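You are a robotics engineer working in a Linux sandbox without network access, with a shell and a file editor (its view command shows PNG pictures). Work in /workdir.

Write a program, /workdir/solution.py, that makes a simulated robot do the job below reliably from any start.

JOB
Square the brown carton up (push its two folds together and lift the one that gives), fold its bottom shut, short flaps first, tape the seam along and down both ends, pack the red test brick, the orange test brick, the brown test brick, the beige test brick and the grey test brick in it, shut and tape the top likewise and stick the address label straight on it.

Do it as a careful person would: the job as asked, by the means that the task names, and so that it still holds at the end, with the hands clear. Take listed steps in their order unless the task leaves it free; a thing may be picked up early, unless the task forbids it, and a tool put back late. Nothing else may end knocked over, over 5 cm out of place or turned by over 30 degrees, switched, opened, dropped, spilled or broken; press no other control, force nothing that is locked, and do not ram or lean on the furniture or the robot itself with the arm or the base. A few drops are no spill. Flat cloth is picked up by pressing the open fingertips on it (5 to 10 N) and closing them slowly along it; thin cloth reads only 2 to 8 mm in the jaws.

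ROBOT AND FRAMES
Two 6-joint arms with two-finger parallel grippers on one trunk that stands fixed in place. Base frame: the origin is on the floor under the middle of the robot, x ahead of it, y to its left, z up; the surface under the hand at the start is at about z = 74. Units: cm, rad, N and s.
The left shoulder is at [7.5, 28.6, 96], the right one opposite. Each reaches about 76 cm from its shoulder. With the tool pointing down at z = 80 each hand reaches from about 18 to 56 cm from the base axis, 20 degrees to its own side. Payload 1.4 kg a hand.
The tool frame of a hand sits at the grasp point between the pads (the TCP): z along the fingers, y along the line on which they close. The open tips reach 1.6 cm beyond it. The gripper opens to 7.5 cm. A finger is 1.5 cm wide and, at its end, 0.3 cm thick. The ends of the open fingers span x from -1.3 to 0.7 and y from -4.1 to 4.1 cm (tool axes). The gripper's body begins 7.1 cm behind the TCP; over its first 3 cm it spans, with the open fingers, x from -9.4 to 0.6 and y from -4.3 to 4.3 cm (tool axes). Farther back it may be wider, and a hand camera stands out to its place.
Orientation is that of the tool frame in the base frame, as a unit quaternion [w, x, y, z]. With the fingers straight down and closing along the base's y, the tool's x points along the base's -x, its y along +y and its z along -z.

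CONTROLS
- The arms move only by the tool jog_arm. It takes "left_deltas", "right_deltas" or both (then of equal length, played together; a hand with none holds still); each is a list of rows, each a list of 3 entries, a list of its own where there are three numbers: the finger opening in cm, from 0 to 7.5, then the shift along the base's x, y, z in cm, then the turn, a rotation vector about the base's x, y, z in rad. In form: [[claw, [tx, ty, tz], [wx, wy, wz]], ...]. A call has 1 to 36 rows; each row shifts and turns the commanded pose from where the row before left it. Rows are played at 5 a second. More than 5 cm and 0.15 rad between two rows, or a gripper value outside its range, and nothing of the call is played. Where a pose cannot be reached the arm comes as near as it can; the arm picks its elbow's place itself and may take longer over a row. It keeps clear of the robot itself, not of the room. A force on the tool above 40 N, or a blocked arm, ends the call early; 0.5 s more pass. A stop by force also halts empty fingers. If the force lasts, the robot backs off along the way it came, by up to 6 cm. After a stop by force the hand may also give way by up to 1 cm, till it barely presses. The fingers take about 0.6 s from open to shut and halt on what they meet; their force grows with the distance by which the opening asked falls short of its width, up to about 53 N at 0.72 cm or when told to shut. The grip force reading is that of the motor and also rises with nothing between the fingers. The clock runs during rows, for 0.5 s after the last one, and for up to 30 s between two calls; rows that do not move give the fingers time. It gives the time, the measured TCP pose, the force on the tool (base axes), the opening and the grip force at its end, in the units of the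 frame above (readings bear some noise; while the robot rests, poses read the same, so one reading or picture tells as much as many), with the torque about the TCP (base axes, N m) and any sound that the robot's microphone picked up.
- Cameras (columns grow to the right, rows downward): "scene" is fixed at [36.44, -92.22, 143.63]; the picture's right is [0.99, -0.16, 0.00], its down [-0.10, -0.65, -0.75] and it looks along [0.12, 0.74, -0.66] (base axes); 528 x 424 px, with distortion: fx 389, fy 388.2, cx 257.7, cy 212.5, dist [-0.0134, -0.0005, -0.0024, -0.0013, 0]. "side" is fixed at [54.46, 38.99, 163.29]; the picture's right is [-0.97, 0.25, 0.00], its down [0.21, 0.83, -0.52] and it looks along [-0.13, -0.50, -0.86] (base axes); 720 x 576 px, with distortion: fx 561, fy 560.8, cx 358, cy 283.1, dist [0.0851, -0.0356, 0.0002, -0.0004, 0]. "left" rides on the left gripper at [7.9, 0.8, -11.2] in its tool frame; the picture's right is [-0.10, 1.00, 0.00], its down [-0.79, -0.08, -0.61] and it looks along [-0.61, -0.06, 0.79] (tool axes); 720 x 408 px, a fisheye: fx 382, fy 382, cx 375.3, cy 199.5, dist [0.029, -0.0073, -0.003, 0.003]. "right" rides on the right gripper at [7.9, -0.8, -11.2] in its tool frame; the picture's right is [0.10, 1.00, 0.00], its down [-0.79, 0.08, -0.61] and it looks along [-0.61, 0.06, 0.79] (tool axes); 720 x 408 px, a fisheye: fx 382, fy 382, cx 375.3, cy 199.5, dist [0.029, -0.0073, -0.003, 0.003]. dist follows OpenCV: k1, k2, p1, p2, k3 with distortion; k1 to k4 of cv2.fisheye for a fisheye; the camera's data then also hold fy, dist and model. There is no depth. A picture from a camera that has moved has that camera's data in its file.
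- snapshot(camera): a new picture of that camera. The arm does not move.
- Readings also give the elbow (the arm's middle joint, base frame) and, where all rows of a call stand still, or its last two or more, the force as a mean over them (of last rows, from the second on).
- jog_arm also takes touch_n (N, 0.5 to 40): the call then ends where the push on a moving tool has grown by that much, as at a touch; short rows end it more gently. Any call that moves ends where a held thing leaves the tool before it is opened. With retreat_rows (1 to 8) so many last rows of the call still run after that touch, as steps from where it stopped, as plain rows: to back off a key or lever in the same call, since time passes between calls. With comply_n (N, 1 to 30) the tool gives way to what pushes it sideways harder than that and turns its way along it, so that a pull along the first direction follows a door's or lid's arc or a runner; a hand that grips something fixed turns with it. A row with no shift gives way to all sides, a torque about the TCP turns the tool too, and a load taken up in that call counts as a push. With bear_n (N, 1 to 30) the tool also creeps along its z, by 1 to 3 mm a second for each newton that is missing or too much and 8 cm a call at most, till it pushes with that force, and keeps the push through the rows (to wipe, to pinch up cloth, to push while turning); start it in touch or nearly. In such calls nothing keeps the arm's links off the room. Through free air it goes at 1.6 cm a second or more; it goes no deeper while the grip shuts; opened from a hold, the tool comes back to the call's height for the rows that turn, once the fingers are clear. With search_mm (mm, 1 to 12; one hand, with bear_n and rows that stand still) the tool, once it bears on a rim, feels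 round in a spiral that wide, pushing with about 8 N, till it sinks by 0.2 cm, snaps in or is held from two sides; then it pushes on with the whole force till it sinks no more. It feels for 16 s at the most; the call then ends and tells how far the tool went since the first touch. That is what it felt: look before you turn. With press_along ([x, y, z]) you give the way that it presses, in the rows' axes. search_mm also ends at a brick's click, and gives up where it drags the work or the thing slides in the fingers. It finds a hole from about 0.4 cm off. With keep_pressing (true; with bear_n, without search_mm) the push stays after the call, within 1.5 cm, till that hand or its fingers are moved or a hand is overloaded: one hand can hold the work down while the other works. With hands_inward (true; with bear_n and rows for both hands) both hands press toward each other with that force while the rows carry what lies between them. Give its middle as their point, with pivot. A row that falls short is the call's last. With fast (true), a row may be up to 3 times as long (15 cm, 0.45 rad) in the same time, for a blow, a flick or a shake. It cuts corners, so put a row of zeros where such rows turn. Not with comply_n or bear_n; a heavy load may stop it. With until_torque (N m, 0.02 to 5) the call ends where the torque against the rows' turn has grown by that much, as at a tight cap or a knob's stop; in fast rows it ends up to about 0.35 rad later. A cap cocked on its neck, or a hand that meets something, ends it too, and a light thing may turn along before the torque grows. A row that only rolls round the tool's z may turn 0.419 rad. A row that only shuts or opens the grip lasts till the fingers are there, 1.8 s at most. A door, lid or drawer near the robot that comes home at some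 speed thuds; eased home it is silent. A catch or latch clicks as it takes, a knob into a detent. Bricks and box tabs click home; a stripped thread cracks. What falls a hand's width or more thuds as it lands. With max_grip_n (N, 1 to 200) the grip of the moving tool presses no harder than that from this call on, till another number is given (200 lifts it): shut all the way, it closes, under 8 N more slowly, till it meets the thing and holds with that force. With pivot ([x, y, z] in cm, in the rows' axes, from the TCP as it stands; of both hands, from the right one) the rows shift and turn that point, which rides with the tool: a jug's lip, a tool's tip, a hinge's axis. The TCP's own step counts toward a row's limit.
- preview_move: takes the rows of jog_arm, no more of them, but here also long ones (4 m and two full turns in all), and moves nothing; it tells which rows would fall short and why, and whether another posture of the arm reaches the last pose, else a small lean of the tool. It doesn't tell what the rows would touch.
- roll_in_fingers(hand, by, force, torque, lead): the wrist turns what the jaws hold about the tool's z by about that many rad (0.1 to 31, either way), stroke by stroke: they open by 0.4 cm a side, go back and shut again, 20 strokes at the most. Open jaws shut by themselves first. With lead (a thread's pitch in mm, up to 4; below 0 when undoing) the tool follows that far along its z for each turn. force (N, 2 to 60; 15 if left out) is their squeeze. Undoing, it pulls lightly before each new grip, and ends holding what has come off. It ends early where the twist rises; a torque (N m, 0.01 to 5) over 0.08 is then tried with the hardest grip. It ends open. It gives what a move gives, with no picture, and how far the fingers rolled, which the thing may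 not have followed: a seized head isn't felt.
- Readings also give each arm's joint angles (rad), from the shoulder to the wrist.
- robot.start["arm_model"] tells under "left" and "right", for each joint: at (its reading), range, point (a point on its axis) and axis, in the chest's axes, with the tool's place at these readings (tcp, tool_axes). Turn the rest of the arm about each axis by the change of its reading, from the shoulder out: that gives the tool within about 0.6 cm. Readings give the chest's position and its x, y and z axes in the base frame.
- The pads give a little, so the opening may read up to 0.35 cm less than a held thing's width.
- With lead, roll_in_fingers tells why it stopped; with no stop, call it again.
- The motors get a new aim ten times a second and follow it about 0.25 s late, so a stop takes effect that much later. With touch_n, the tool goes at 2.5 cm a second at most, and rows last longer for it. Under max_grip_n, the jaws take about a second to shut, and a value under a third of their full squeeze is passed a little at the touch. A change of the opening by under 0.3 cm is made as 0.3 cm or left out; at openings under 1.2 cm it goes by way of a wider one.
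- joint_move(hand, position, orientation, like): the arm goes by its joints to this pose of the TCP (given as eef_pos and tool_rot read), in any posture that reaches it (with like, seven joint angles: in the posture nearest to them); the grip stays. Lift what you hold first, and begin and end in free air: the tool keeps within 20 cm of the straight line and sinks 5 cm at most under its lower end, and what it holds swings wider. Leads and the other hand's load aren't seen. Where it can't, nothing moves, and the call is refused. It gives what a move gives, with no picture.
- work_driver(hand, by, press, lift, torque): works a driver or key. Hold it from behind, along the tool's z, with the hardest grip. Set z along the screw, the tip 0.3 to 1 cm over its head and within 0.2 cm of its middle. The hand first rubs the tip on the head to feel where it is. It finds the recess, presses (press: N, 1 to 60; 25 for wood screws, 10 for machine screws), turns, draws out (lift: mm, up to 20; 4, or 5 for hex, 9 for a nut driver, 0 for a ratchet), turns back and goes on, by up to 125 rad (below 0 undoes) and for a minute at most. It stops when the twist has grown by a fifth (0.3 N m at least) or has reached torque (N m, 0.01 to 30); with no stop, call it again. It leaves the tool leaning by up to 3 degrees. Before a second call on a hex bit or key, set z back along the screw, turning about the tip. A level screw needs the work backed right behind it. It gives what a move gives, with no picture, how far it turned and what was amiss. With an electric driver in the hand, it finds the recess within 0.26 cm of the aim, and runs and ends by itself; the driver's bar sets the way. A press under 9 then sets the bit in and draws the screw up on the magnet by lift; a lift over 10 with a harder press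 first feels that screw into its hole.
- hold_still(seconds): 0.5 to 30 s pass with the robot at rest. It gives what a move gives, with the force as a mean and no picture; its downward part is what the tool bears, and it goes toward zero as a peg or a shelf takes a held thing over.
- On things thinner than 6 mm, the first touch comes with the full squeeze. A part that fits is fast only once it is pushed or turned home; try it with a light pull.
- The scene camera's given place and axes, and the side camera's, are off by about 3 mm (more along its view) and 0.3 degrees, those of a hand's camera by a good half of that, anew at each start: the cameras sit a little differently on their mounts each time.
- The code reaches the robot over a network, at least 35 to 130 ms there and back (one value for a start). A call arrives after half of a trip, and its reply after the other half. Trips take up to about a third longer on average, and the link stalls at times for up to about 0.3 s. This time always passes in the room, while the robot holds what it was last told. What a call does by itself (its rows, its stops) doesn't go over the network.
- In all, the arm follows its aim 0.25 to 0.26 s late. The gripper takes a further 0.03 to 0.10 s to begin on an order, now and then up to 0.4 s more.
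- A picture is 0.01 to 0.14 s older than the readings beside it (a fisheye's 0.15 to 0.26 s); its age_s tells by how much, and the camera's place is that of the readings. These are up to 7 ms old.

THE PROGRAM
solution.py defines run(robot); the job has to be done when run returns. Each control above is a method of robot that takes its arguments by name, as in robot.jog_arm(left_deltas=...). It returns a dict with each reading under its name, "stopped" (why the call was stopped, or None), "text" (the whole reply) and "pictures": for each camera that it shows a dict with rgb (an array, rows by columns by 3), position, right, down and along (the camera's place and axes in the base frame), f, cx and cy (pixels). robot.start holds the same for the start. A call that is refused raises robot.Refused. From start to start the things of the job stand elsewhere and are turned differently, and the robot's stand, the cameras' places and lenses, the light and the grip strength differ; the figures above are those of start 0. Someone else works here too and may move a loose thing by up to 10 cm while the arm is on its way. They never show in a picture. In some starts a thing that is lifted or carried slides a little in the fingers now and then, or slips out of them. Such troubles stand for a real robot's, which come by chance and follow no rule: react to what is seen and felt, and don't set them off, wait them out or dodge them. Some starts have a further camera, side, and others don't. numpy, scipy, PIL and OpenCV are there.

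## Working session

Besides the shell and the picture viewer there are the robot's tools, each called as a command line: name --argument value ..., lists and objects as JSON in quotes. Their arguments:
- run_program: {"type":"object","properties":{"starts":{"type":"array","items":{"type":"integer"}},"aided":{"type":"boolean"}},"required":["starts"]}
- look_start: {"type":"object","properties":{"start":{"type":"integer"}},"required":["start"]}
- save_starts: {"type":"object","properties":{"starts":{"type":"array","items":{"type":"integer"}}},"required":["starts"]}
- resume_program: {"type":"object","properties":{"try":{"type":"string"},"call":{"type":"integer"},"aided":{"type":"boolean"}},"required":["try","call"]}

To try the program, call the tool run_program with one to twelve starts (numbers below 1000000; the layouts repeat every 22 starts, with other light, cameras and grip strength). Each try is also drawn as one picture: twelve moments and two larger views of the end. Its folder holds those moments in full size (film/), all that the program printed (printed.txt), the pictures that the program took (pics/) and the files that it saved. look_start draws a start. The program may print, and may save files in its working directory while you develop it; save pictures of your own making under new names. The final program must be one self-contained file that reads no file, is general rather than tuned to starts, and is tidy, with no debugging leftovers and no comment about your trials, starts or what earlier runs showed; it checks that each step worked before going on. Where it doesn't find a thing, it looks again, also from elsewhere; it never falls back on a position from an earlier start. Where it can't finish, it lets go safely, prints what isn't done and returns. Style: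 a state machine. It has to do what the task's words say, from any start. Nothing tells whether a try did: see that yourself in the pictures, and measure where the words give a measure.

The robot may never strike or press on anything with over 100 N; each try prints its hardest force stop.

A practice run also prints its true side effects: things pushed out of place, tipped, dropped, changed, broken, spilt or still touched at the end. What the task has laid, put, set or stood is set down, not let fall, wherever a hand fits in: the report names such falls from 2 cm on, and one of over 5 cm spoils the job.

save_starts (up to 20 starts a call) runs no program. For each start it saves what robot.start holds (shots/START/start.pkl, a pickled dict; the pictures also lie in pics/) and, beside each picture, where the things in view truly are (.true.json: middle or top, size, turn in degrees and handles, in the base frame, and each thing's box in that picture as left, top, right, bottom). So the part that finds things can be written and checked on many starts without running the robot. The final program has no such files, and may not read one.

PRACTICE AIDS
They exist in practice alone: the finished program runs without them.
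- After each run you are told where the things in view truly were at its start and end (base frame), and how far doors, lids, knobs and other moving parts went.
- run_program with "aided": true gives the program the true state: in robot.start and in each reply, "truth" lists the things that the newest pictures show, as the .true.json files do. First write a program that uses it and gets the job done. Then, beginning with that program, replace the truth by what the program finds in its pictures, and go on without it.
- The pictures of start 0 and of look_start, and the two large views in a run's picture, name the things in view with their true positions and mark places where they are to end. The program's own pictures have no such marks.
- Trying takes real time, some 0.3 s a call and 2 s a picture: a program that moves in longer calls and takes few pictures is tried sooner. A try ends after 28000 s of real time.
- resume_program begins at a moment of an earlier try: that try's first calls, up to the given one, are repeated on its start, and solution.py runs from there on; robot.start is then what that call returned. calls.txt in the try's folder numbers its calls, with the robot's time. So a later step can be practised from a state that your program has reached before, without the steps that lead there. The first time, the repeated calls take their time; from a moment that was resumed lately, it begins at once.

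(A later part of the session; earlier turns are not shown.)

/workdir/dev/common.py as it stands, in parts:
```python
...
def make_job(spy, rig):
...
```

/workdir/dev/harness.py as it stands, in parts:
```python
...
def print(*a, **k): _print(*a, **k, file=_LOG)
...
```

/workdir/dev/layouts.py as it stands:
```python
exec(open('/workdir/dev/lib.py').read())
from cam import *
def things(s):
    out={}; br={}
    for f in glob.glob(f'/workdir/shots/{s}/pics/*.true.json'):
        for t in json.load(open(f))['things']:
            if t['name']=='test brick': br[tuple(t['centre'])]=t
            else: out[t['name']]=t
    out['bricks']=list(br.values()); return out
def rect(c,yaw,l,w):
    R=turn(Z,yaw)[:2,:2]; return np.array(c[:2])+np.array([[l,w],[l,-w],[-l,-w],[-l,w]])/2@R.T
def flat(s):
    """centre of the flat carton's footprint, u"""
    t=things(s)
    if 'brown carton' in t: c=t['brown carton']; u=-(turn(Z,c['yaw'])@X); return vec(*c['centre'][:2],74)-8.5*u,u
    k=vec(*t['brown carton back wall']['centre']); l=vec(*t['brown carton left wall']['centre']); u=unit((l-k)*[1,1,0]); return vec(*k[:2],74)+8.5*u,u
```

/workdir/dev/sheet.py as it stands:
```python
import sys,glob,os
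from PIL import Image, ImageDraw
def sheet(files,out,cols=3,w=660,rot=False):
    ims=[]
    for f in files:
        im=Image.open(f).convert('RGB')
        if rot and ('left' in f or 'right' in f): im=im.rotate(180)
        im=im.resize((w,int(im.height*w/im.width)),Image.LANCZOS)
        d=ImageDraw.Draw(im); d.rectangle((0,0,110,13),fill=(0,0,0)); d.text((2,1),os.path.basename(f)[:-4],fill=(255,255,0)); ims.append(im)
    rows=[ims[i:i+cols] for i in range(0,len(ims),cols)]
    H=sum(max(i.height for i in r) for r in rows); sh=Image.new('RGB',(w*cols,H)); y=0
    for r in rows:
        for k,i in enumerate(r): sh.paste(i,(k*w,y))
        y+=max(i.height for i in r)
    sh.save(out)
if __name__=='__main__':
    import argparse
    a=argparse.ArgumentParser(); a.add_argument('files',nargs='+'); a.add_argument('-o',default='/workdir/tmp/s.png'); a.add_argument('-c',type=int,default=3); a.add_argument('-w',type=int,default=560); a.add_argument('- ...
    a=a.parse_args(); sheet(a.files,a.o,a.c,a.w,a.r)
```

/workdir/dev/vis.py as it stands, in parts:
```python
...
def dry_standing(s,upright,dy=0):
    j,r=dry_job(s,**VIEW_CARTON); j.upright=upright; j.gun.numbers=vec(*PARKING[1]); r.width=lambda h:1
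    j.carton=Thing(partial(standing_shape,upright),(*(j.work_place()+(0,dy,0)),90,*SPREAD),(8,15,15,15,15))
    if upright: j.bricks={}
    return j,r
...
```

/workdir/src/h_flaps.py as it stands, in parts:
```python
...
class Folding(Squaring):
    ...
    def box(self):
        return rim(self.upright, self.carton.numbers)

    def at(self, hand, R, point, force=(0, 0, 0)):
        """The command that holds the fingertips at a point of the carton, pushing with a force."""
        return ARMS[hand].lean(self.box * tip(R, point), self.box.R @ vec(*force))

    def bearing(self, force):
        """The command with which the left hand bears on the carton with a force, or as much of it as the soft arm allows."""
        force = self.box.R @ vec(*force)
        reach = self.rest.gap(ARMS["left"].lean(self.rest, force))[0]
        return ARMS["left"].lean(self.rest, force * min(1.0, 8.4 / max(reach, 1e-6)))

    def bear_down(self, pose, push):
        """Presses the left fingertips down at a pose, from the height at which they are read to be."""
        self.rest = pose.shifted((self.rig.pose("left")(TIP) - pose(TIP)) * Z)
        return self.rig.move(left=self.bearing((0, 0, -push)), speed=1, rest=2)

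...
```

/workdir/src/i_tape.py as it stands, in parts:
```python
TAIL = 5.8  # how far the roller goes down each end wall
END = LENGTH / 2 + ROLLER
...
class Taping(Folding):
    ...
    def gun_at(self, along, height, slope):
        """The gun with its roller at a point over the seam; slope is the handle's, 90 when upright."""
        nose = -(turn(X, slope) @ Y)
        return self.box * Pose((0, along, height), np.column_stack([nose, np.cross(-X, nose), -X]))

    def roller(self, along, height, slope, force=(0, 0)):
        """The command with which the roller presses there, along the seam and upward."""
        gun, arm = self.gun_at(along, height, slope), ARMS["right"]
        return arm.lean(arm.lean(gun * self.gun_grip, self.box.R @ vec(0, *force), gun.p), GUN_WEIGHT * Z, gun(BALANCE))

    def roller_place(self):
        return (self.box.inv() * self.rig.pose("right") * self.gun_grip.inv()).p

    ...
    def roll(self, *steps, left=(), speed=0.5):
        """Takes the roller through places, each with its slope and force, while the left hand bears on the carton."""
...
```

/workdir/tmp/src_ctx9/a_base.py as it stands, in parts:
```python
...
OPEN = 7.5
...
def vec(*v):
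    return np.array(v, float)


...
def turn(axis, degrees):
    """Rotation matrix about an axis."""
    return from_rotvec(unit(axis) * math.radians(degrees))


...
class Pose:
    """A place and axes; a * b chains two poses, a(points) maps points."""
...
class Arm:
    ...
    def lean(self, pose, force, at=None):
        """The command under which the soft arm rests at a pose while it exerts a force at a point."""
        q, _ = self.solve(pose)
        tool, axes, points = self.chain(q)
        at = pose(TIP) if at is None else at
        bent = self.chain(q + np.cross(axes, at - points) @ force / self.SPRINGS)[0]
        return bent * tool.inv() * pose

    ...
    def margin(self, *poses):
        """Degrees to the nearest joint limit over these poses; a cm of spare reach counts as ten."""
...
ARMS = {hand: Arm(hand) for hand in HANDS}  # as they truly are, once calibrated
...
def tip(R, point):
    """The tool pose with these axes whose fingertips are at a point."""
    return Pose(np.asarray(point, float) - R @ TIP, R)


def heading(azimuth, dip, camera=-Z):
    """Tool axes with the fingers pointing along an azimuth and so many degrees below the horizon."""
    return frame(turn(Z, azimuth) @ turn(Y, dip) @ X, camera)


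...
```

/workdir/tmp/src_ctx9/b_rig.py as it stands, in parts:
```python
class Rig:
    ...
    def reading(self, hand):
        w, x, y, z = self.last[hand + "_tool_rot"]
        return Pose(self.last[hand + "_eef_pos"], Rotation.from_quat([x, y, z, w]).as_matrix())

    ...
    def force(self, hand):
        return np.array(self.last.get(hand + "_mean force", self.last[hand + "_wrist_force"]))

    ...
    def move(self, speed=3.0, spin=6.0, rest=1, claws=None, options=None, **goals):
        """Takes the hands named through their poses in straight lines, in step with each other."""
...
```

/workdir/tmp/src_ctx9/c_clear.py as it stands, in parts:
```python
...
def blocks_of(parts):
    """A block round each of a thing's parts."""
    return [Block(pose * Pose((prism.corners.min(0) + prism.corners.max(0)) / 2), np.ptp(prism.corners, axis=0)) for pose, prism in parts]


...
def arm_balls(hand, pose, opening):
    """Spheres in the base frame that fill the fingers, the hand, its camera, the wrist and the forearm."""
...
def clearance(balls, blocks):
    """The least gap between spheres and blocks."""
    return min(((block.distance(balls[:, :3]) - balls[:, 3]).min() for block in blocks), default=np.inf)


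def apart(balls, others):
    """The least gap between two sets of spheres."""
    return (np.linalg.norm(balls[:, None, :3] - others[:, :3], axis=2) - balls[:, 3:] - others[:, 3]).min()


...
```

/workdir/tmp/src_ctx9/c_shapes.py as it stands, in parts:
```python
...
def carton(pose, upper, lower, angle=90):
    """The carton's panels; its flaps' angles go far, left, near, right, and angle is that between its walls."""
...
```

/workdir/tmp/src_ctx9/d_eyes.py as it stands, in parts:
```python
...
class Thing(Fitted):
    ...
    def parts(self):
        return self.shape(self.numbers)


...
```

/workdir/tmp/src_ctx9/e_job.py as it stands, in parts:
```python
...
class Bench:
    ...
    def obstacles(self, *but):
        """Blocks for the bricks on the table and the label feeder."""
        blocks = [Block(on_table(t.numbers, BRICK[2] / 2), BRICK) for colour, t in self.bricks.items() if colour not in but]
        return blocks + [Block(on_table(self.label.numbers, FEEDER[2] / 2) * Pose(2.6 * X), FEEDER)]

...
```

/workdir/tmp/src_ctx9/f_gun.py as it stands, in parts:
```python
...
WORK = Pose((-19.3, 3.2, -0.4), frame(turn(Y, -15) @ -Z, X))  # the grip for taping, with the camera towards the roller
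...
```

```bash
cd /workdir && python3 - <<'E'
p='src/h_flaps.py'; s=open(p).read()
s=s.replace("def bearing(self, force):","def bearing(self, force, most=8.4):").replace("min(1.0, 8.4 / max(reach, 1e-6))","min(1.0, most / max(reach, 1e-6))")
open(p,'w').write(s)
E
dev/x 064_start154 197 064_start113 205 <<'E'
def experiment(spy, rig):
    job = make_job(spy, rig); roll = job.roll
    def gap(): print('      left gap %.1f' % np.linalg.norm(rig.sent['left'].p - rig.reading('left').p), rig.force('left').round(), rig.last['stopped'])
    def follow(side):
        d = job.roller_place()[1] - side * END
        job.carton.numbers[:2] += d * job.box.R[:2, 1]; print('      followed %.1f' % d)
    roll((-END, -TAIL, 107), (-END, -TAIL, 107, (3, 0)), left=[(0, -1, -20), (0, -5, -20)]); gap()
    for f, z in ((4.5, -5.3), (5.5, -4.6), (6.5, -3.9), (7.5, -3)):
        roll((-END, z, 107, (f, 0.3))); gap()
        if job.roller_place()[1] > -END + 2: break
    roll((-END, -0.5, 107, (f, 0.5)))
    follow(-1)
    roll((-END, -0.3, 105, (0.5, 0)), left=[(0, 0, -20)], speed=0.8); gap()
    roll((-END, 2, 98), (-11.2, 2.2, 88), speed=0.8)
    roll((-11.2, 1.37, 86), (-11.2, 1.37, 86, (0, -8)))
    if job.roller_place()[2] < 0: return
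    roll((-3, 1.37, 80, (0.5, -8)), speed=0.6)
    def hold(h, force=(0, 0, 0)): return job.at('left', heading(-130, 10) @ turn(Z, -40), (5.5, 9, h + 0.4), force)
    rig.move(left=[job.at("left", heading(-90, 38), (0, 5, 2.5)), hold(3)], speed=1.5)
    rig.move(left=[hold(0.6), hold(0.6, (0, 0, -3))], claws={"left": 0}, speed=1)
    job.bear_down(hold(0.6), 30); gap()
    roll((4, 1.37, 60, (0.5, -8)), (11.4, 1.37, 42, (0.3, -7)), speed=0.6); gap()
    roll((11.6, 1.5, 42), speed=0.8)
    roll((END + 0.8, 1.2, 40), (END + 0.6, -1, 40), speed=0.8)
    roll((END, -1, 40), (END, -1, 40, (-3, 0)), left=[(0, 0, -30), (0, 6, -30)]); gap()
    rig.move(left=job.bearing((0, 7, -30), 12), speed=2, rest=0); gap()
    for f, z in ((4.5, -1.5), (5.5, -2.2), (6.5, -3), (7.5, -4), (7.5, -TAIL)):
        roll((END, z, 40, (-f, -0.3))); gap()
        if job.roller_place()[1] < END - 2.5: break
    follow(1)
    roll((END + 0.3, -TAIL, 40), left=[(0, 0, -3)], speed=1.5)
    rig.move(left=[hold(5), job.at("left", heading(-110, 20), (14, 26, 12)), Pose((44, 22, 100), heading(-70, 25))], claws={"left": OPEN})
    spy.snapshot(camera='left')
    for slope in (55, 65, 72):
        roll((END + 0.3, -TAIL, slope), speed=1)
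    roll((END + 6, -TAIL, 72), speed=0.7)
    roll((END + 6, 8, 65), speed=2)
    spy.snapshot(camera='left'); spy.snapshot(camera='side')
E
```

```text
built e64
```

resume_program --try "064_start154" --call 197 --aided true

```text
start 154: the program ran to its end; ended at 534 s after 55 calls; force stops 0; side effects: carton gun is still touched; picture: runs/066_start154/film.png
truly, at the start (base frame, cm): brown carton middle [46.6, -28.2, 74.2], turned -61.0 degrees; test brick middle [32.8, -7.7, 75.6], turned -122.0 degrees; brown carton inside top [42.7, -30.3, 82.8], turned -61.0 degrees; test brick middle [44.5, -3.2, 75.6], turned -171.0 degrees; test brick middle [46.0, 20.8, 75.6], turned 151.0 degrees; test brick middle [36.4, 11.6, 75.6], turned -100.0 degrees; test brick middle [45.9, 7.2, 75.6], turned -55.0 degrees; address label middle [58.7, -6.2, 81.5], turned -91.0 degrees; brown carton left bottom flap middle [37.0, -29.4, 74.9], turned to 0.0 degrees (shut 90.0, open 0.0); brown carton front bottom flap middle [38.3, -32.7, 74.2], turned to 0.0 degrees (shut 90.0, open 0.0); brown carton left wall middle [44.9, -25.1, 74.9], turned to 2.0 degrees (shut 90.0, open 0.0); brown carton left top flap middle [52.8, -20.8, 74.9], turned to 0.0 degrees (shut 90.0, open 0.0); brown carton front top flap middle [54.8, -23.7, 74.2], turned to 0.0 degrees (shut 90.0, open 0.0); brown carton back bottom flap middle [46.5, -47.6, 75.2], turned to 0.0 degrees (shut 90.0, open 0.0); brown carton back wall middle [54.7, -43.1, 75.2], turned to 178.0 degrees (shut 90.0, open 0.0); brown carton right bottom flap middle [48.5, -50.5, 74.5], turned to -0.0 degrees (shut 90.0, open 0.0)
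truly, at the end (base frame, cm): brown carton middle [36.6, -28.5, 87.6], turned -62.0 degrees; test brick middle [32.8, -7.7, 75.6], turned -122.0 degrees; brown carton inside top [44.2, -24.4, 92.1], turned -62.0 degrees; test brick middle [44.5, -3.2, 75.6], turned -171.0 degrees; test brick middle [46.0, 20.8, 75.6], turned 151.0 degrees; test brick middle [36.4, 11.6, 75.6], turned -100.0 degrees; test brick middle [45.9, 7.2, 75.6], turned -55.0 degrees; address label middle [58.7, -6.2, 81.5], turned -91.0 degrees; red tape gun middle [32.4, -5.6, 114.3], turned -58.0 degrees; brown carton left bottom flap middle [40.5, -17.7, 92.1], turned to 93.6 degrees (shut 90.0, open 0.0); brown carton left wall middle [38.6, -13.8, 87.6], turned to 88.7 degrees (shut 90.0, open 0.0); brown carton front bottom flap middle [40.4, -26.5, 92.7], turned to 90.3 degrees (shut 90.0, open 0.0); brown carton back bottom flap middle [48.2, -22.7, 92.7], turned to 90.3 degrees (shut 90.0, open 0.0); label feeder middle [61.3, -6.2, 77.7], turned -91.0 degrees; brown carton left top flap middle [38.6, -13.8, 78.7], turned to -0.0 degrees (shut 90.0, open 0.0); brown carton back wall middle [52.0, -20.6, 87.6], turned to 91.3 degrees (shut 90.0, open 0.0)
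truly, parts that move: brown carton left bottom flap turns from 90 (shut) to 0 (open) degrees: 0 at the start, 0 to 93.9 on the way, 93.6 at the end; brown carton front bottom flap turns from 90 (shut) to 0 (open) degrees: 0 at the start, 0 to 90.4 on the way, 90.3 at the end; brown carton left wall turns from 90 (shut) to 0 (open) degrees: 2 at the start, 2 to 88.7 on the way, 88.7 at the end; brown carton left top flap turns from 90 (shut) to 0 (open) degrees: 0 at the start, 0 to 0 on the way, -0 at the end; brown carton front top flap turns from 90 (shut) to 0 (open) degrees: 0 at the start, 0 to 0 on the way, 0 at the end; brown carton back bottom flap turns from 90 (shut) to 0 (open) degrees: 0 at the start, 0 to 90.3 on the way, 90.3 at the end; brown carton back wall turns from 90 (shut) to 0 (open) degrees: 178 at the start, 91.3 to 178 on the way, 91.3 at the end; brown carton right bottom flap turns from 90 (shut) to 0 (open) degrees: -0 at the start, -0 to 91.8 on the way, 91 at the end
```

```bash
cd /workdir; dev/ol 066_start154 220; ls runs/066_start154/pics | grep png | tr '\n' ' '
```

```text
   #198 roll [-13.6  -5.8 107. ] -> [ -0.3 -13.6  -6.3] true [  0.4 -14.   -6.8] h 106 axis [-0.01 -0.02] F [-1. -2. -6.] box [0.1 0. ] -0 left [-0.1  5.2  1.5]
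      left gap 9.0 [-3.  4. 10.] None
   #200 roll [-13.6  -5.3 107. ] -> [ -0.6 -13.2  -5.6] true [ -0.2 -14.4  -6.3] h 106 axis [-0.   -0.01] F [ 1. -6. -6.] box [0.1 0.5] 1 left [0.2 4.7 1.5]
      left gap 9.0 [-3.  4. 10.] None
   #202 roll [-13.6  -4.6 107. ] -> [ -0.7 -11.3  -5.1] true [ -0.5 -14.1  -5.7] h 110 axis [-0.01  0.  ] F [ 1. -5. -8.] box [0.1 2.3] 1 left [0.1 2.9 1.4]
      left gap 9.0 [-3.  4. 10.] None
#204 t467 jog r p[ 54.9 -44.  109. ] F[ 1. -1. -8.] w2.18 heard: rip
   #204 roll [-13.6  -0.5 107. ] -> [ -0.6 -11.4  -0.7] true [ -0.4 -14.1  -1.3] h 110 axis [-0.01  0.  ] F [ 0. -2. -8.] box [0.1 2.3] 1 left [0.1 2.9 1.4]
      followed 2.2
   #206 roll [-13.6  -0.3 105. ] -> [ -0.2 -13.7  -0.5] true [  0.1 -14.2  -1. ] h 104 axis [ 0.01 -0.02] F [ 2. -6. -3.] box [0.1 0.1] 1 left [0.3 3.3 1.5]
      left gap 8.2 [ 3. -5.  9.] None
   #208 roll [-11.2   2.2  88. ] -> [  0.  -11.4   2.3] true [  0.1 -11.8   2. ] h 87 axis [ 0.02 -0.03] F [ 2. -4. -2.] box [0.1 0.1] 1 left [0.3 3.3 1.5]
#210 t476 jog r p[ 49.8 -35.1 114.2] F[-3.  0.  5.] w2.18 heard: rip
   #210 roll [-11.2   1.4  86. ] -> [  0.1 -11.5   1.5] true [  0.3 -11.9   1.4] h 85 axis [ 0.02 -0.03] F [-3.  2.  5.] box [0.1 0.1] 1 left [0.3 3.4 1.4]
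#212 t481 jog r p[ 44.7 -26.2 114.4] F[ 4. -2.  6.] w2.18 heard: rip, rip
   #212 roll [-3.   1.4 80. ] -> [ 0.1 -3.3  1.5] true [ 0.3 -4.   1.5] h 78 axis [ 0.02 -0.04] F [ 2. -4.  6.] box [0.1 0.1] 1 left [0.3 3.4 1.5]
      left gap 8.8 [-5.  1. 14.] None
#217 t495 jog r p[ 38.1 -13.8 113.2] F[-0. -3.  4.] w2.18 heard: rip, rip, rip
#218 t500 jog r p[ 31.9  -3.3 109.9] F[ 0. -3.  4.] w2.18 heard: rip, rip, rip
   #218 roll [11.4  1.4 42. ] -> [-0.4 10.8  1.1] true [-0.4  9.7  1.7] h 39 axis [ 0.03 -0.02] F [-1. -3.  4.] box [0.2 0.1] 1 left [5.4 8.8 1.2]
      left gap 8.8 [-4.  2. 14.] None
   #220 roll [11.6  1.5 42. ] -> [-0.4 11.2  1.4] true [-0.2 10.3  1.8] h 40 axis [ 0.02 -0.04] F [ 2. -0. -7.] box [0.2 0.1] 1 left [5.4 8.8 1.2]
#222 t504 jog r p[ 30.    0.2 106.9] F[-1. -2. -2.] w2.18 heard: rip
   #222 roll [14.2 -1.  40. ] -> [-0.2 14.7 -1.9] true [ 0.2 14.1 -1.6] h 40 axis [-0.   -0.03] F [-1. -1. -2.] box [0.2 0.1] 1 left [5.4 8.8 1.2]
   #224 roll [13.6 -1.  40. ] -> [-0.4 13.7 -1.9] true [ 0.  13.4 -1.8] h 40 axis [ 0.01 -0.04] F [ 2.  5. -2.] box [0.2 0.1] 1 left [5.5 8.9 1.2]
      left gap 8.6 [-4. -1. 13.] None
      left gap 12.0 [-0. -2. 19.] None
#227 t509 jog r p[ 30.5  -0.8 106.2] F[-2.  4. -1.] w2.18 heard: rip
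   #227 roll [13.6 -1.5 40. ] -> [-0.6 13.6 -2.5] true [-0.  13.3 -2.2] h 40 axis [ 0.01 -0.03] F [ 0.  5. -1.] box [0.2 0.1] 1 left [5.4 9.  0.8]
      left gap 12.0 [-1. -3. 19.] None
   #229 roll [13.6 -2.2 40. ] -> [-0.6 13.5 -3.2] true [-0.2 13.3 -3. ] h 40 axis [ 0.03 -0.03] F [-1.  4. -2.] box [0.2 0.1] 1 left [5.4 9.  0.8]
      left gap 12.0 [-1. -2. 19.] None
#231 t513 jog r p[ 30.6  -0.9 104.8] F[-4.  5. -0.] w2.18 heard: rip
   #231 roll [13.6 -3.  40. ] -> [-0.7 13.4 -3.9] true [ 0.  13.2 -3.6] h 40 axis [ 0.02 -0.04] F [-1.  6. -0.] box [0.2 0.1] 1 left [5.4 9.  0.9]
      left gap 12.0 [-1. -3. 19.] None
   #233 roll [13.6 -4.  40. ] -> [-0.7 13.4 -5.1] true [ 0.1 13.4 -4.9] h 41 axis [ 0.03 -0.04] F [-1.  6. -1.] box [0.2 0.1] 1 left [5.4 9.  0.9]
      left gap 12.0 [-1. -3. 20.] None
   #235 roll [13.6 -5.8 40. ] -> [-0.6 13.4 -6.9] true [ 0.2 13.1 -6.6] h 40 axis [ 0.02 -0.04] F [-2.  7.  0.] box [0.2 0.1] 1 left [5.4 9.  0.9]
      left gap 12.0 [-1. -2. 19.] None
      followed -0.2
   #237 roll [13.8 -5.8 40. ] -> [-0.2 14.6 -7.3] true [ 0.4 13.7 -7.1] h 41 axis [-0.   -0.03] F [-1. -3. -6.] box [0.2 0.3] 1 left [5.3 8.9 1.7]
   #241 roll [13.8 -5.8 55. ] -> [ 0.2 14.8 -6.3] true [-0.3 14.6 -6.5] h 57 axis [-0.   -0.04] F [ 2.  3. -6.] box [0.8 0.1] -0 left [21.6 38.7  6. ]
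   #243 roll [13.8 -5.8 65. ] -> [ 0.8 15.2 -5.4] true [ 0.2 15.4 -5.6] h 67 axis [-0.01 -0.07] F [ 2.  3. -4.] box [ 0.8 -0.5] -0 left [21.6 39.3  6. ]
   #245 roll [13.8 -5.8 72. ] -> [ 1.  15.3 -5. ] true [ 0.3 16.1 -5.3] h 74 axis [-0.01 -0.07] F [ 2.  4. -4.] box [ 0.9 -1. ] -0 left [21.5 39.8  6. ]
   #247 roll [19.5 -5.8 72. ] -> [-0.6 20.  -7. ] true [-1.4 20.6 -7.4] h 72 axis [-0.   -0.01] F [-3. -4. -6.] box [ 0.9 -1. ] -0 left [21.5 39.8  6. ]
#249 t534 jog r p[ 31.   -2.  119.6] F[ 0. -5. -9.] w2.18 heard: snap
   #249 roll [19.5  8.  65. ] -> [-0.2 20.5  7.2] true [-1.2 20.8  6.9] h 65 axis [-0.   -0.03] F [-2. -4. -9.] box [ 0.9 -1. ] -0 left [21.5 39.8  6. ]
237_scene.png 239_scene.png 241_scene.png 243_scene.png 245_scene.png 247_scene.png 249_scene.png 251_scene.png 257_scene.png 259_scene.png 261_scene.png 263_scene.png 266_scene.png 268_scene.png 270_scene.png 272_scene.png 274_scene.png 276_scene.png 278_left.png 280_scene.png 282_scene.png 284_scene.png 286_scene.png 288_scene.png 289_left.png 290_side.png 
```

```bash
cd /workdir && python3 dev/sheet.py runs/066_start154/pics/{243_scene,251_scene,274_scene,288_scene,278_left,289_left,290_side}.png -c 2 -w 700 -r
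```

```text
(no output)
```

View /workdir/tmp/s.png

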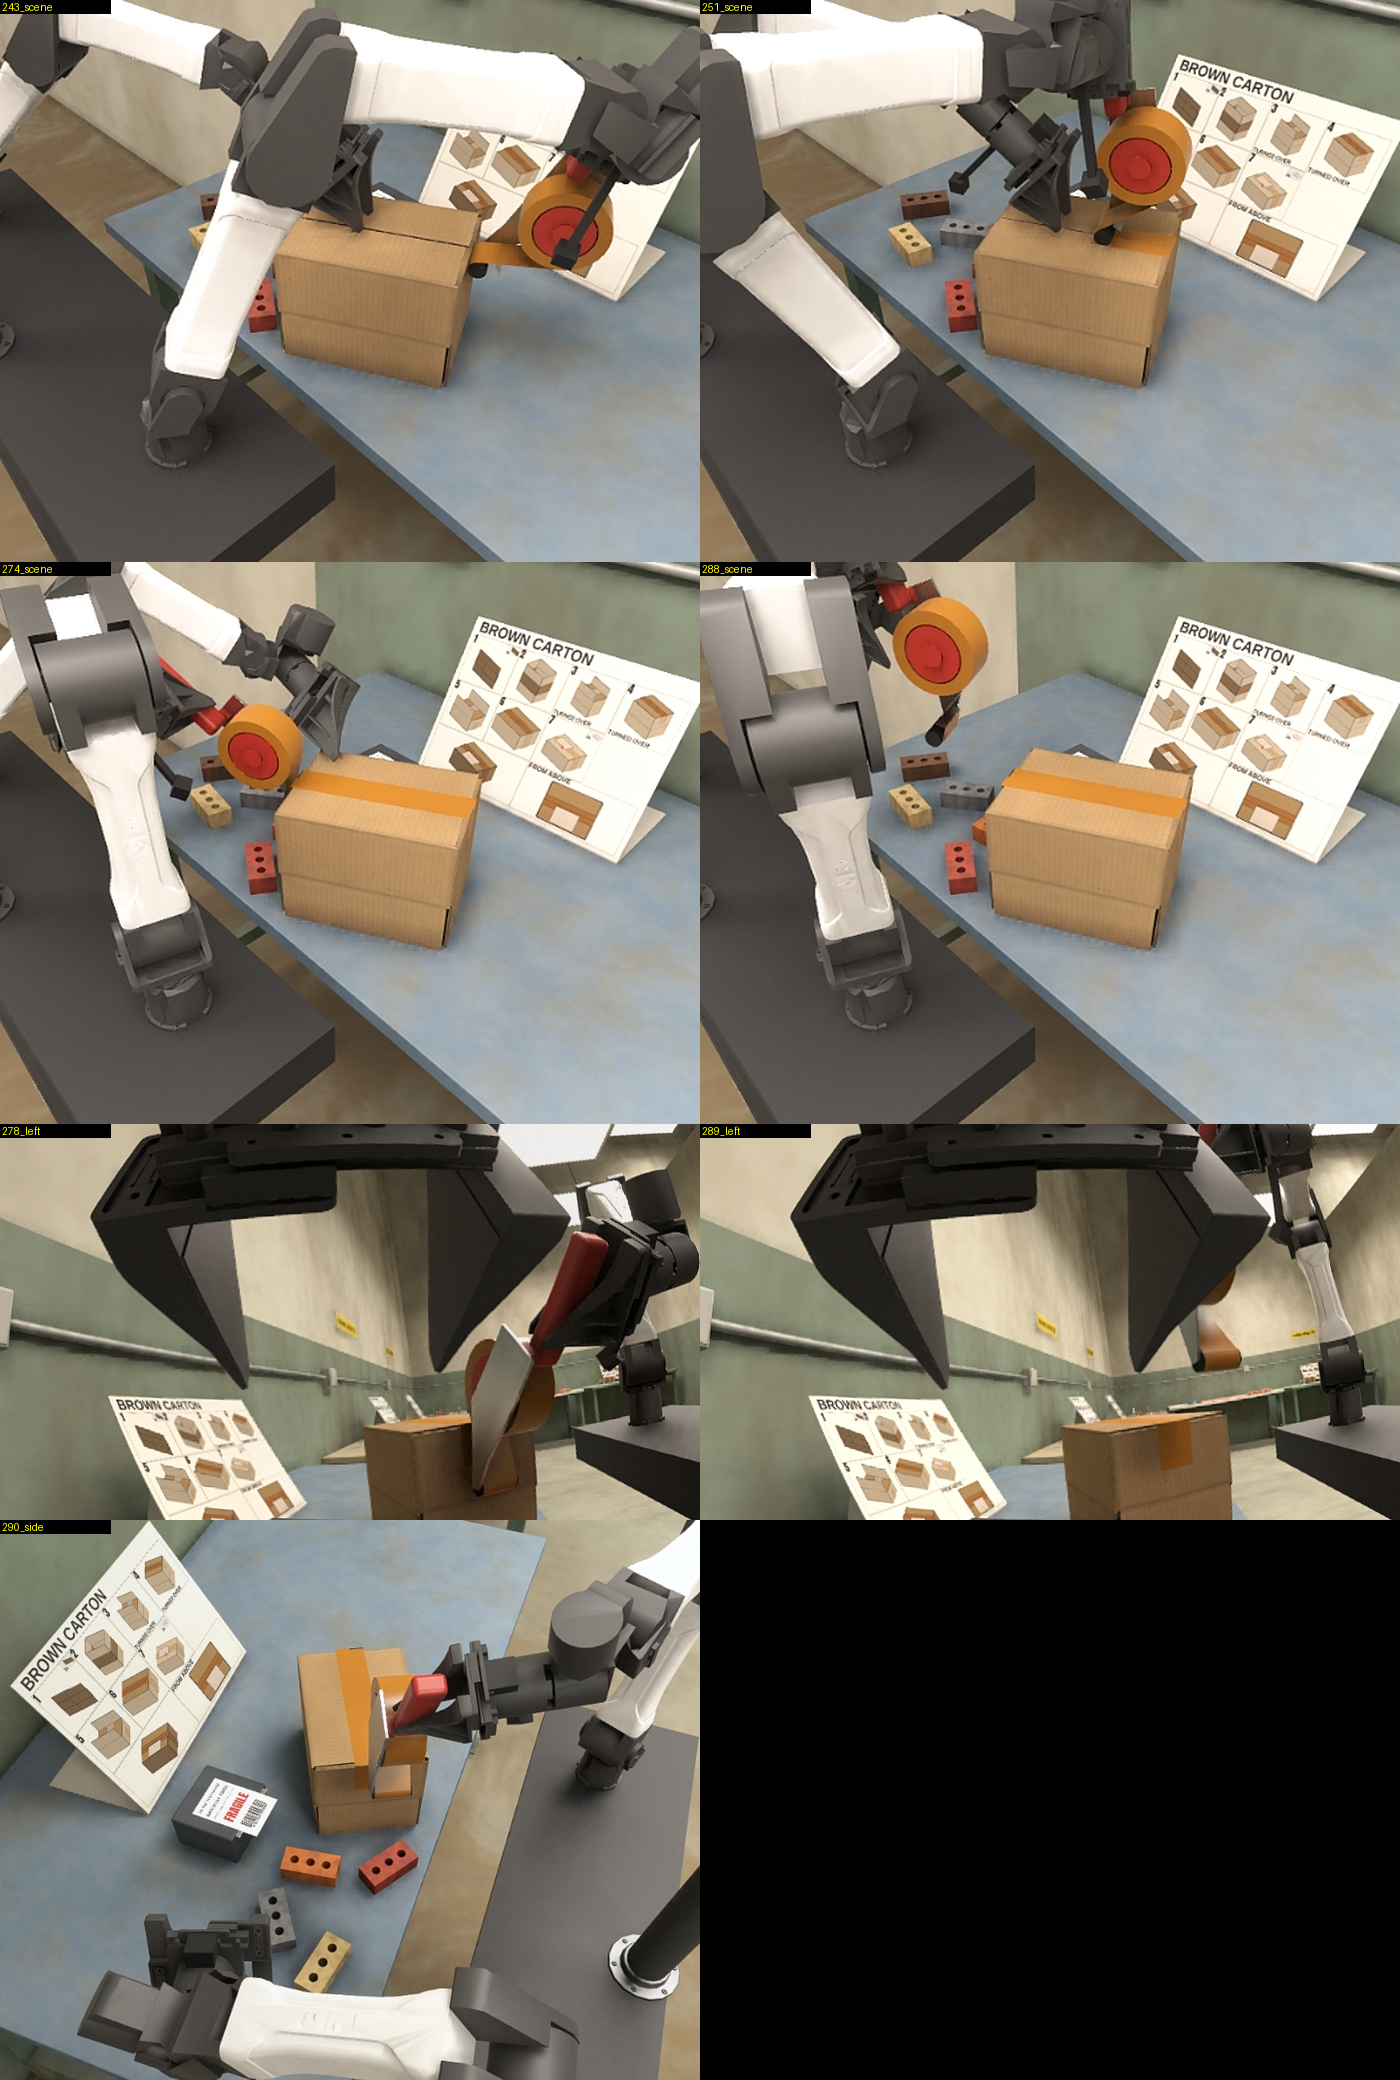

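```bash
cd /workdir && cat > tmp/t32.py <<'E'
exec(open('/workdir/dev/vis.py').read())
L,R=ARMS['left'],ARMS['right']
for up,s in ((0,4),(0,5),(1,4),(1,5)):
    j,r=dry_standing(s,up); j.carton.numbers[3:]=90; j.gun_grip=WORK; box=j.box; print('upright',up,box.p)
    blocks=blocks_of(j.carton.parts()); obs=j.obstacles()
    path=[(-END,-1,107,(7,0)),(-11.2,1.37,86,(0,-8)),(-3,1.37,80,(0,-8))]
    act=[arm_balls('right',j.gun_at(*p[:3])*WORK,2) for p in path]; cmd=[arm_balls('right',j.roller(*p),2) for p in path]
    for az,dip,u in ((-90,42,6),(-90,42,9),(-90,52,9),(-90,60,9),(-90,66,9),(-110,42,9),(-110,55,9),(-75,55,9)):
        pose=box*tip(heading(az,dip),(0,u,0.9)); row=[]
        for mu in (0,-.15,-.3):
            F=box.R@vec(0,mu,-1); g=pose.gap(L.lean(pose,10*F))[0]; row.append(10*12/g)
        c=L.lean(pose,box.R@vec(0,-.25,-1)*row[2]); b=arm_balls('left',pose,4)
        print('  az %d dip %d u %d N(12cm)'%(az,dip,u),np.round(row,1),'margin %.0f %.0f'%(L.margin(pose),L.margin(c)),'apart',[round(apart(b,x),1) for x in act],[round(apart(arm_balls('left',c,4),x),1) for x in cmd],'own %.1f'%clearance(b[b[:,3]>1.3],blocks+obs))
E
python3 tmp/t32.py; python3 tmp/t31.py 1 4 | head -24
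```

```text
upright 0 [ 44.5 -26.   92.7]
  az -90 dip 42 u 6 N(12cm) [12.7 13.8 15.2] margin 40 47 apart [np.float64(23.2), np.float64(17.8), np.float64(8.7)] [np.float64(23.1), np.float64(19.8), np.float64(10.2)] own 5.6
  az -90 dip 42 u 9 N(12cm) [13.2 14.4 16. ] margin 59 56 apart [np.float64(23.4), np.float64(20.3), np.float64(11.5)] [np.float64(25.1), np.float64(22.7), np.float64(12.9)] own 6.2
  az -90 dip 52 u 9 N(12cm) [15.7 17.4 19.4] margin 23 30 apart [np.float64(23.3), np.float64(17.9), np.float64(7.9)] [np.float64(22.4), np.float64(19.3), np.float64(9.8)] own 6.7
  az -90 dip 60 u 9 N(12cm) [18.  19.9 21.9] margin -13 -12 apart [np.float64(23.3), np.float64(16.2), np.float64(6.2)] [np.float64(20.5), np.float64(17.7), np.float64(8.8)] own 7.1
  az -90 dip 66 u 9 N(12cm) [18.1 19.9 21.9] margin -40 -39 apart [np.float64(23.3), np.float64(16.4), np.float64(6.6)] [np.float64(21.6), np.float64(18.7), np.float64(10.1)] own 7.5
  az -110 dip 42 u 9 N(12cm) [14.3 15.7 17.3] margin 50 49 apart [np.float64(24.1), np.float64(20.4), np.float64(11.5)] [np.float64(25.6), np.float64(22.8), np.float64(13.1)] own 5.7
  az -110 dip 55 u 9 N(12cm) [18.  19.8 21.8] margin -2 -2 apart [np.float64(23.0), np.float64(17.3), np.float64(7.3)] [np.float64(20.8), np.float64(18.1), np.float64(9.1)] own 6.8
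  az -75 dip 55 u 9 N(12cm) [16.8 18.6 20.6] margin 10 14 apart [np.float64(22.4), np.float64(16.0), np.float64(6.0)] [np.float64(21.1), np.float64(17.7), np.float64(8.7)] own 6.8
upright 0 [ 44.5 -32.   92.7]
  az -90 dip 42 u 6 N(12cm) [12.  12.8 13.8] margin -5 -5 apart [np.float64(19.7), np.float64(17.8), np.float64(9.0)] [np.float64(22.0), np.float64(20.0), np.float64(10.4)] own 5.6
  az -90 dip 42 u 9 N(12cm) [12.4 13.4 14.6] margin 23 28 apart [np.float64(19.8), np.float64(20.3), np.float64(11.4)] [np.float64(22.3), np.float64(22.6), np.float64(12.8)] own 6.2
  az -90 dip 52 u 9 N(12cm) [13.7 14.9 16.2] margin -22 -21 apart [np.float64(19.8), np.float64(18.6), np.float64(9.7)] [np.float64(22.0), np.float64(21.1), np.float64(11.6)] own 6.7
  az -90 dip 60 u 9 N(12cm) [13.6 14.8 16.1] margin -58 -57 apart [np.float64(19.7), np.float64(17.4), np.float64(8.9)] [np.float64(21.8), np.float64(22.3), np.float64(13.1)] own 7.1
  az -90 dip 66 u 9 N(12cm) [13.6 14.8 16.1] margin -85 -83 apart [np.float64(19.7), np.float64(16.4), np.float64(8.2)] [np.float64(21.7), np.float64(22.5), np.float64(14.4)] own 7.5
  az -110 dip 42 u 9 N(12cm) [13.3 14.3 15.6] margin 8 12 apart [np.float64(20.5), np.float64(20.4), np.float64(11.5)] [np.float64(23.3), np.float64(22.6), np.float64(12.8)] own 5.7
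  az -110 dip 55 u 9 N(12cm) [13.6 14.8 16.1] margin -45 -44 apart [np.float64(19.4), np.float64(18.0), np.float64(9.4)] [np.float64(22.9), np.float64(22.5), np.float64(13.1)] own 6.8
  az -75 dip 55 u 9 N(12cm) [13.6 14.8 16.1] margin -37 -36 apart [np.float64(19.3), np.float64(17.6), np.float64(9.1)] [np.float64(20.3), np.float64(21.0), np.float64(12.0)] own 6.8
upright 1 [ 44.5  -26.    84.45]
  az -90 dip 42 u 6 N(12cm) [12.2 13.5 15.2] margin 58 62 apart [np.float64(24.9), np.float64(17.8), np.float64(8.7)] [np.float64(24.3), np.float64(20.7), np.float64(11.0)] own 5.6
  az -90 dip 42 u 9 N(12cm) [12.7 14.2 16.1] margin 70 69 apart [np.float64(24.9), np.float64(20.3), np.float64(11.5)] [np.float64(26.6), np.float64(23.6), np.float64(13.7)] own 6.2
  az -90 dip 52 u 9 N(12cm) [14.8 16.8 19.3] margin 51 53 apart [np.float64(24.9), np.float64(17.9), np.float64(7.9)] [np.float64(23.8), np.float64(20.4), np.float64(10.7)] own 6.7
  az -90 dip 60 u 9 N(12cm) [17.2 19.6 22.6] margin 16 21 apart [np.float64(24.8), np.float64(15.2), np.float64(5.0)] [np.float64(20.9), np.float64(17.8), np.float64(8.7)] own 7.1
  az -90 dip 66 u 9 N(12cm) [18.9 21.4 24.3] margin -11 -11 apart [np.float64(23.9), np.float64(14.1), np.float64(4.0)] [np.float64(19.7), np.float64(16.9), np.float64(8.3)] own 7.5
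  az -110 dip 42 u 9 N(12cm) [13.7 15.4 17.4] margin 63 65 apart [np.float64(25.4), np.float64(20.4), np.float64(11.5)] [np.float64(26.8), np.float64(23.8), np.float64(14.0)] own 5.7
  az -110 dip 55 u 9 N(12cm) [16.4 18.7 21.5] margin 26 33 apart [np.float64(24.5), np.float64(17.1), np.float64(7.1)] [np.float64(22.3), np.float64(19.5), np.float64(10.0)] own 6.8
  az -75 dip 55 u 9 N(12cm) [15.6 17.7 20.5] margin 38 46 apart [np.float64(23.4), np.float64(16.0), np.float64(6.0)] [np.float64(22.6), np.float64(18.9), np.float64(9.6)] own 6.8
upright 1 [ 44.5  -32.    84.45]
  az -90 dip 42 u 6 N(12cm) [11.4 12.5 13.8] margin 17 21 apart [np.float64(22.0), np.float64(17.8), np.float64(8.5)] [np.float64(22.8), np.float64(20.6), np.float64(10.9)] own 5.6
  az -90 dip 42 u 9 N(12cm) [11.8 13.1 14.6] margin 46 52 apart [np.float64(22.1), np.float64(20.3), np.float64(11.4)] [np.float64(23.7), np.float64(23.5), np.float64(13.6)] own 6.2
  az -90 dip 52 u 9 N(12cm) [13.9 15.4 17.3] margin 4 7 apart [np.float64(21.8), np.float64(17.7), np.float64(7.7)] [np.float64(22.5), np.float64(20.1), np.float64(10.5)] own 6.7
  az -90 dip 60 u 9 N(12cm) [14.1 15.7 17.7] margin -32 -31 apart [np.float64(21.8), np.float64(17.4), np.float64(7.9)] [np.float64(22.2), np.float64(20.5), np.float64(11.2)] own 7.1
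  az -90 dip 66 u 9 N(12cm) [14.1 15.7 17.6] margin -59 -58 apart [np.float64(21.7), np.float64(16.4), np.float64(8.2)] [np.float64(22.1), np.float64(21.5), np.float64(12.3)] own 7.5
  az -110 dip 42 u 9 N(12cm) [12.6 13.9 15.4] margin 32 38 apart [np.float64(22.6), np.float64(20.4), np.float64(11.5)] [np.float64(25.5), np.float64(23.6), np.float64(13.8)] own 5.7
  az -110 dip 55 u 9 N(12cm) [14.2 15.7 17.6] margin -19 -19 apart [np.float64(21.9), np.float64(18.0), np.float64(8.6)] [np.float64(23.8), np.float64(20.9), np.float64(11.4)] own 6.8
  az -75 dip 55 u 9 N(12cm) [14.2 15.8 17.7] margin -11 -10 apart [np.float64(19.9), np.float64(16.8), np.float64(6.9)] [np.float64(20.6), np.float64(19.5), np.float64(10.3)] own 6.8
[ 44.5  -26.    84.45]
slope 45 right margin [30, 30, 25, 29]
  score 6.6 N 14.6 az -140 dip 5 roll -90 v 5.0 u 11 gun 1.6 cmd 11.4 own 1.8 margin 8 mid 5.4
  score 6.4 N 14.2 az -140 dip 5 roll -60 v 5.0 u 11 gun 1.7 cmd 11.4 own 1.9 margin 8 mid 5.0
  score 6.3 N 13.9 az -130 dip 5 roll -90 v 5.0 u 11 gun 1.5 cmd 11.5 own 2.1 margin 17 mid 5.6
  score 6.1 N 13.5 az -140 dip 5 roll -60 v 5.0 u 9 gun 1.8 cmd 10.8 own 0.8 margin 9 mid 3.6
  score 6.0 N 13.4 az -140 dip 5 roll -30 v 5.0 u 11 gun 1.8 cmd 11.2 own 2.1 margin 9 mid 4.8
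  score 6.0 N 13.3 az -130 dip 5 roll -60 v 5.0 u 11 gun 1.6 cmd 11.3 own 2.3 margin 18 mid 5.1
  score 6.0 N 14.2 az -140 dip 5 roll -90 v 6.5 u 11 gun 3.1 cmd 12.1 own 2.9 margin 7 mid 6.3
  score 5.9 N 14.0 az -140 dip 5 roll -60 v 6.5 u 11 gun 3.2 cmd 12.0 own 2.9 margin 7 mid 5.9
  score 5.9 N 14.0 az -130 dip 5 roll -90 v 6.5 u 11 gun 3.0 cmd 12.3 own 2.7 margin 16 mid 6.5
  score 5.7 N 12.7 az -140 dip 5 roll -30 v 5.0 u 9 gun 1.9 cmd 10.5 own 1.4 margin 9 mid 3.3
slope 35 right margin [30, 24, 24, 29]
  score 6.6 N 14.6 az -140 dip 5 roll -90 v 5.0 u 11 gun 1.6 cmd 9.1 own 1.8 margin 8 mid 5.4
  score 6.4 N 14.2 az -140 dip 5 roll -60 v 5.0 u 11 gun 1.6 cmd 9.1 own 1.9 margin 8 mid 5.0
  score 6.3 N 13.9 az -130 dip 5 roll -90 v 5.0 u 11 gun 1.5 cmd 9.4 own 2.1 margin 17 mid 5.6
  score 6.1 N 13.5 az -140 dip 5 roll -60 v 5.0 u 9 gun 1.9 cmd 8.5 own 0.8 margin 9 mid 3.6
  score 6.0 N 13.4 az -140 dip 5 roll -30 v 5.0 u 11 gun 1.7 cmd 9.3 own 2.1 margin 9 mid 4.8
  score 6.0 N 13.3 az -130 dip 5 roll -60 v 5.0 u 11 gun 1.5 cmd 9.4 own 2.3 margin 18 mid 5.1
  score 6.0 N 14.2 az -140 dip 5 roll -90 v 6.5 u 11 gun 3.1 cmd 9.8 own 2.9 margin 7 mid 6.3
  score 5.9 N 14.0 az -140 dip 5 roll -60 v 6.5 u 11 gun 3.1 cmd 9.6 own 2.9 margin 7 mid 5.9
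  score 5.9 N 14.0 az -130 dip 5 roll -90 v 6.5 u 11 gun 3.0 cmd 9.9 own 2.7 margin 16 mid 6.5
  score 5.7 N 12.7 az -140 dip 5 roll -30 v 5.0 u 9 gun 2.0 cmd 8.7 own 1.4 margin 9 mid 3.3
slope 25 right margin [30, 19, 19, 29]
```

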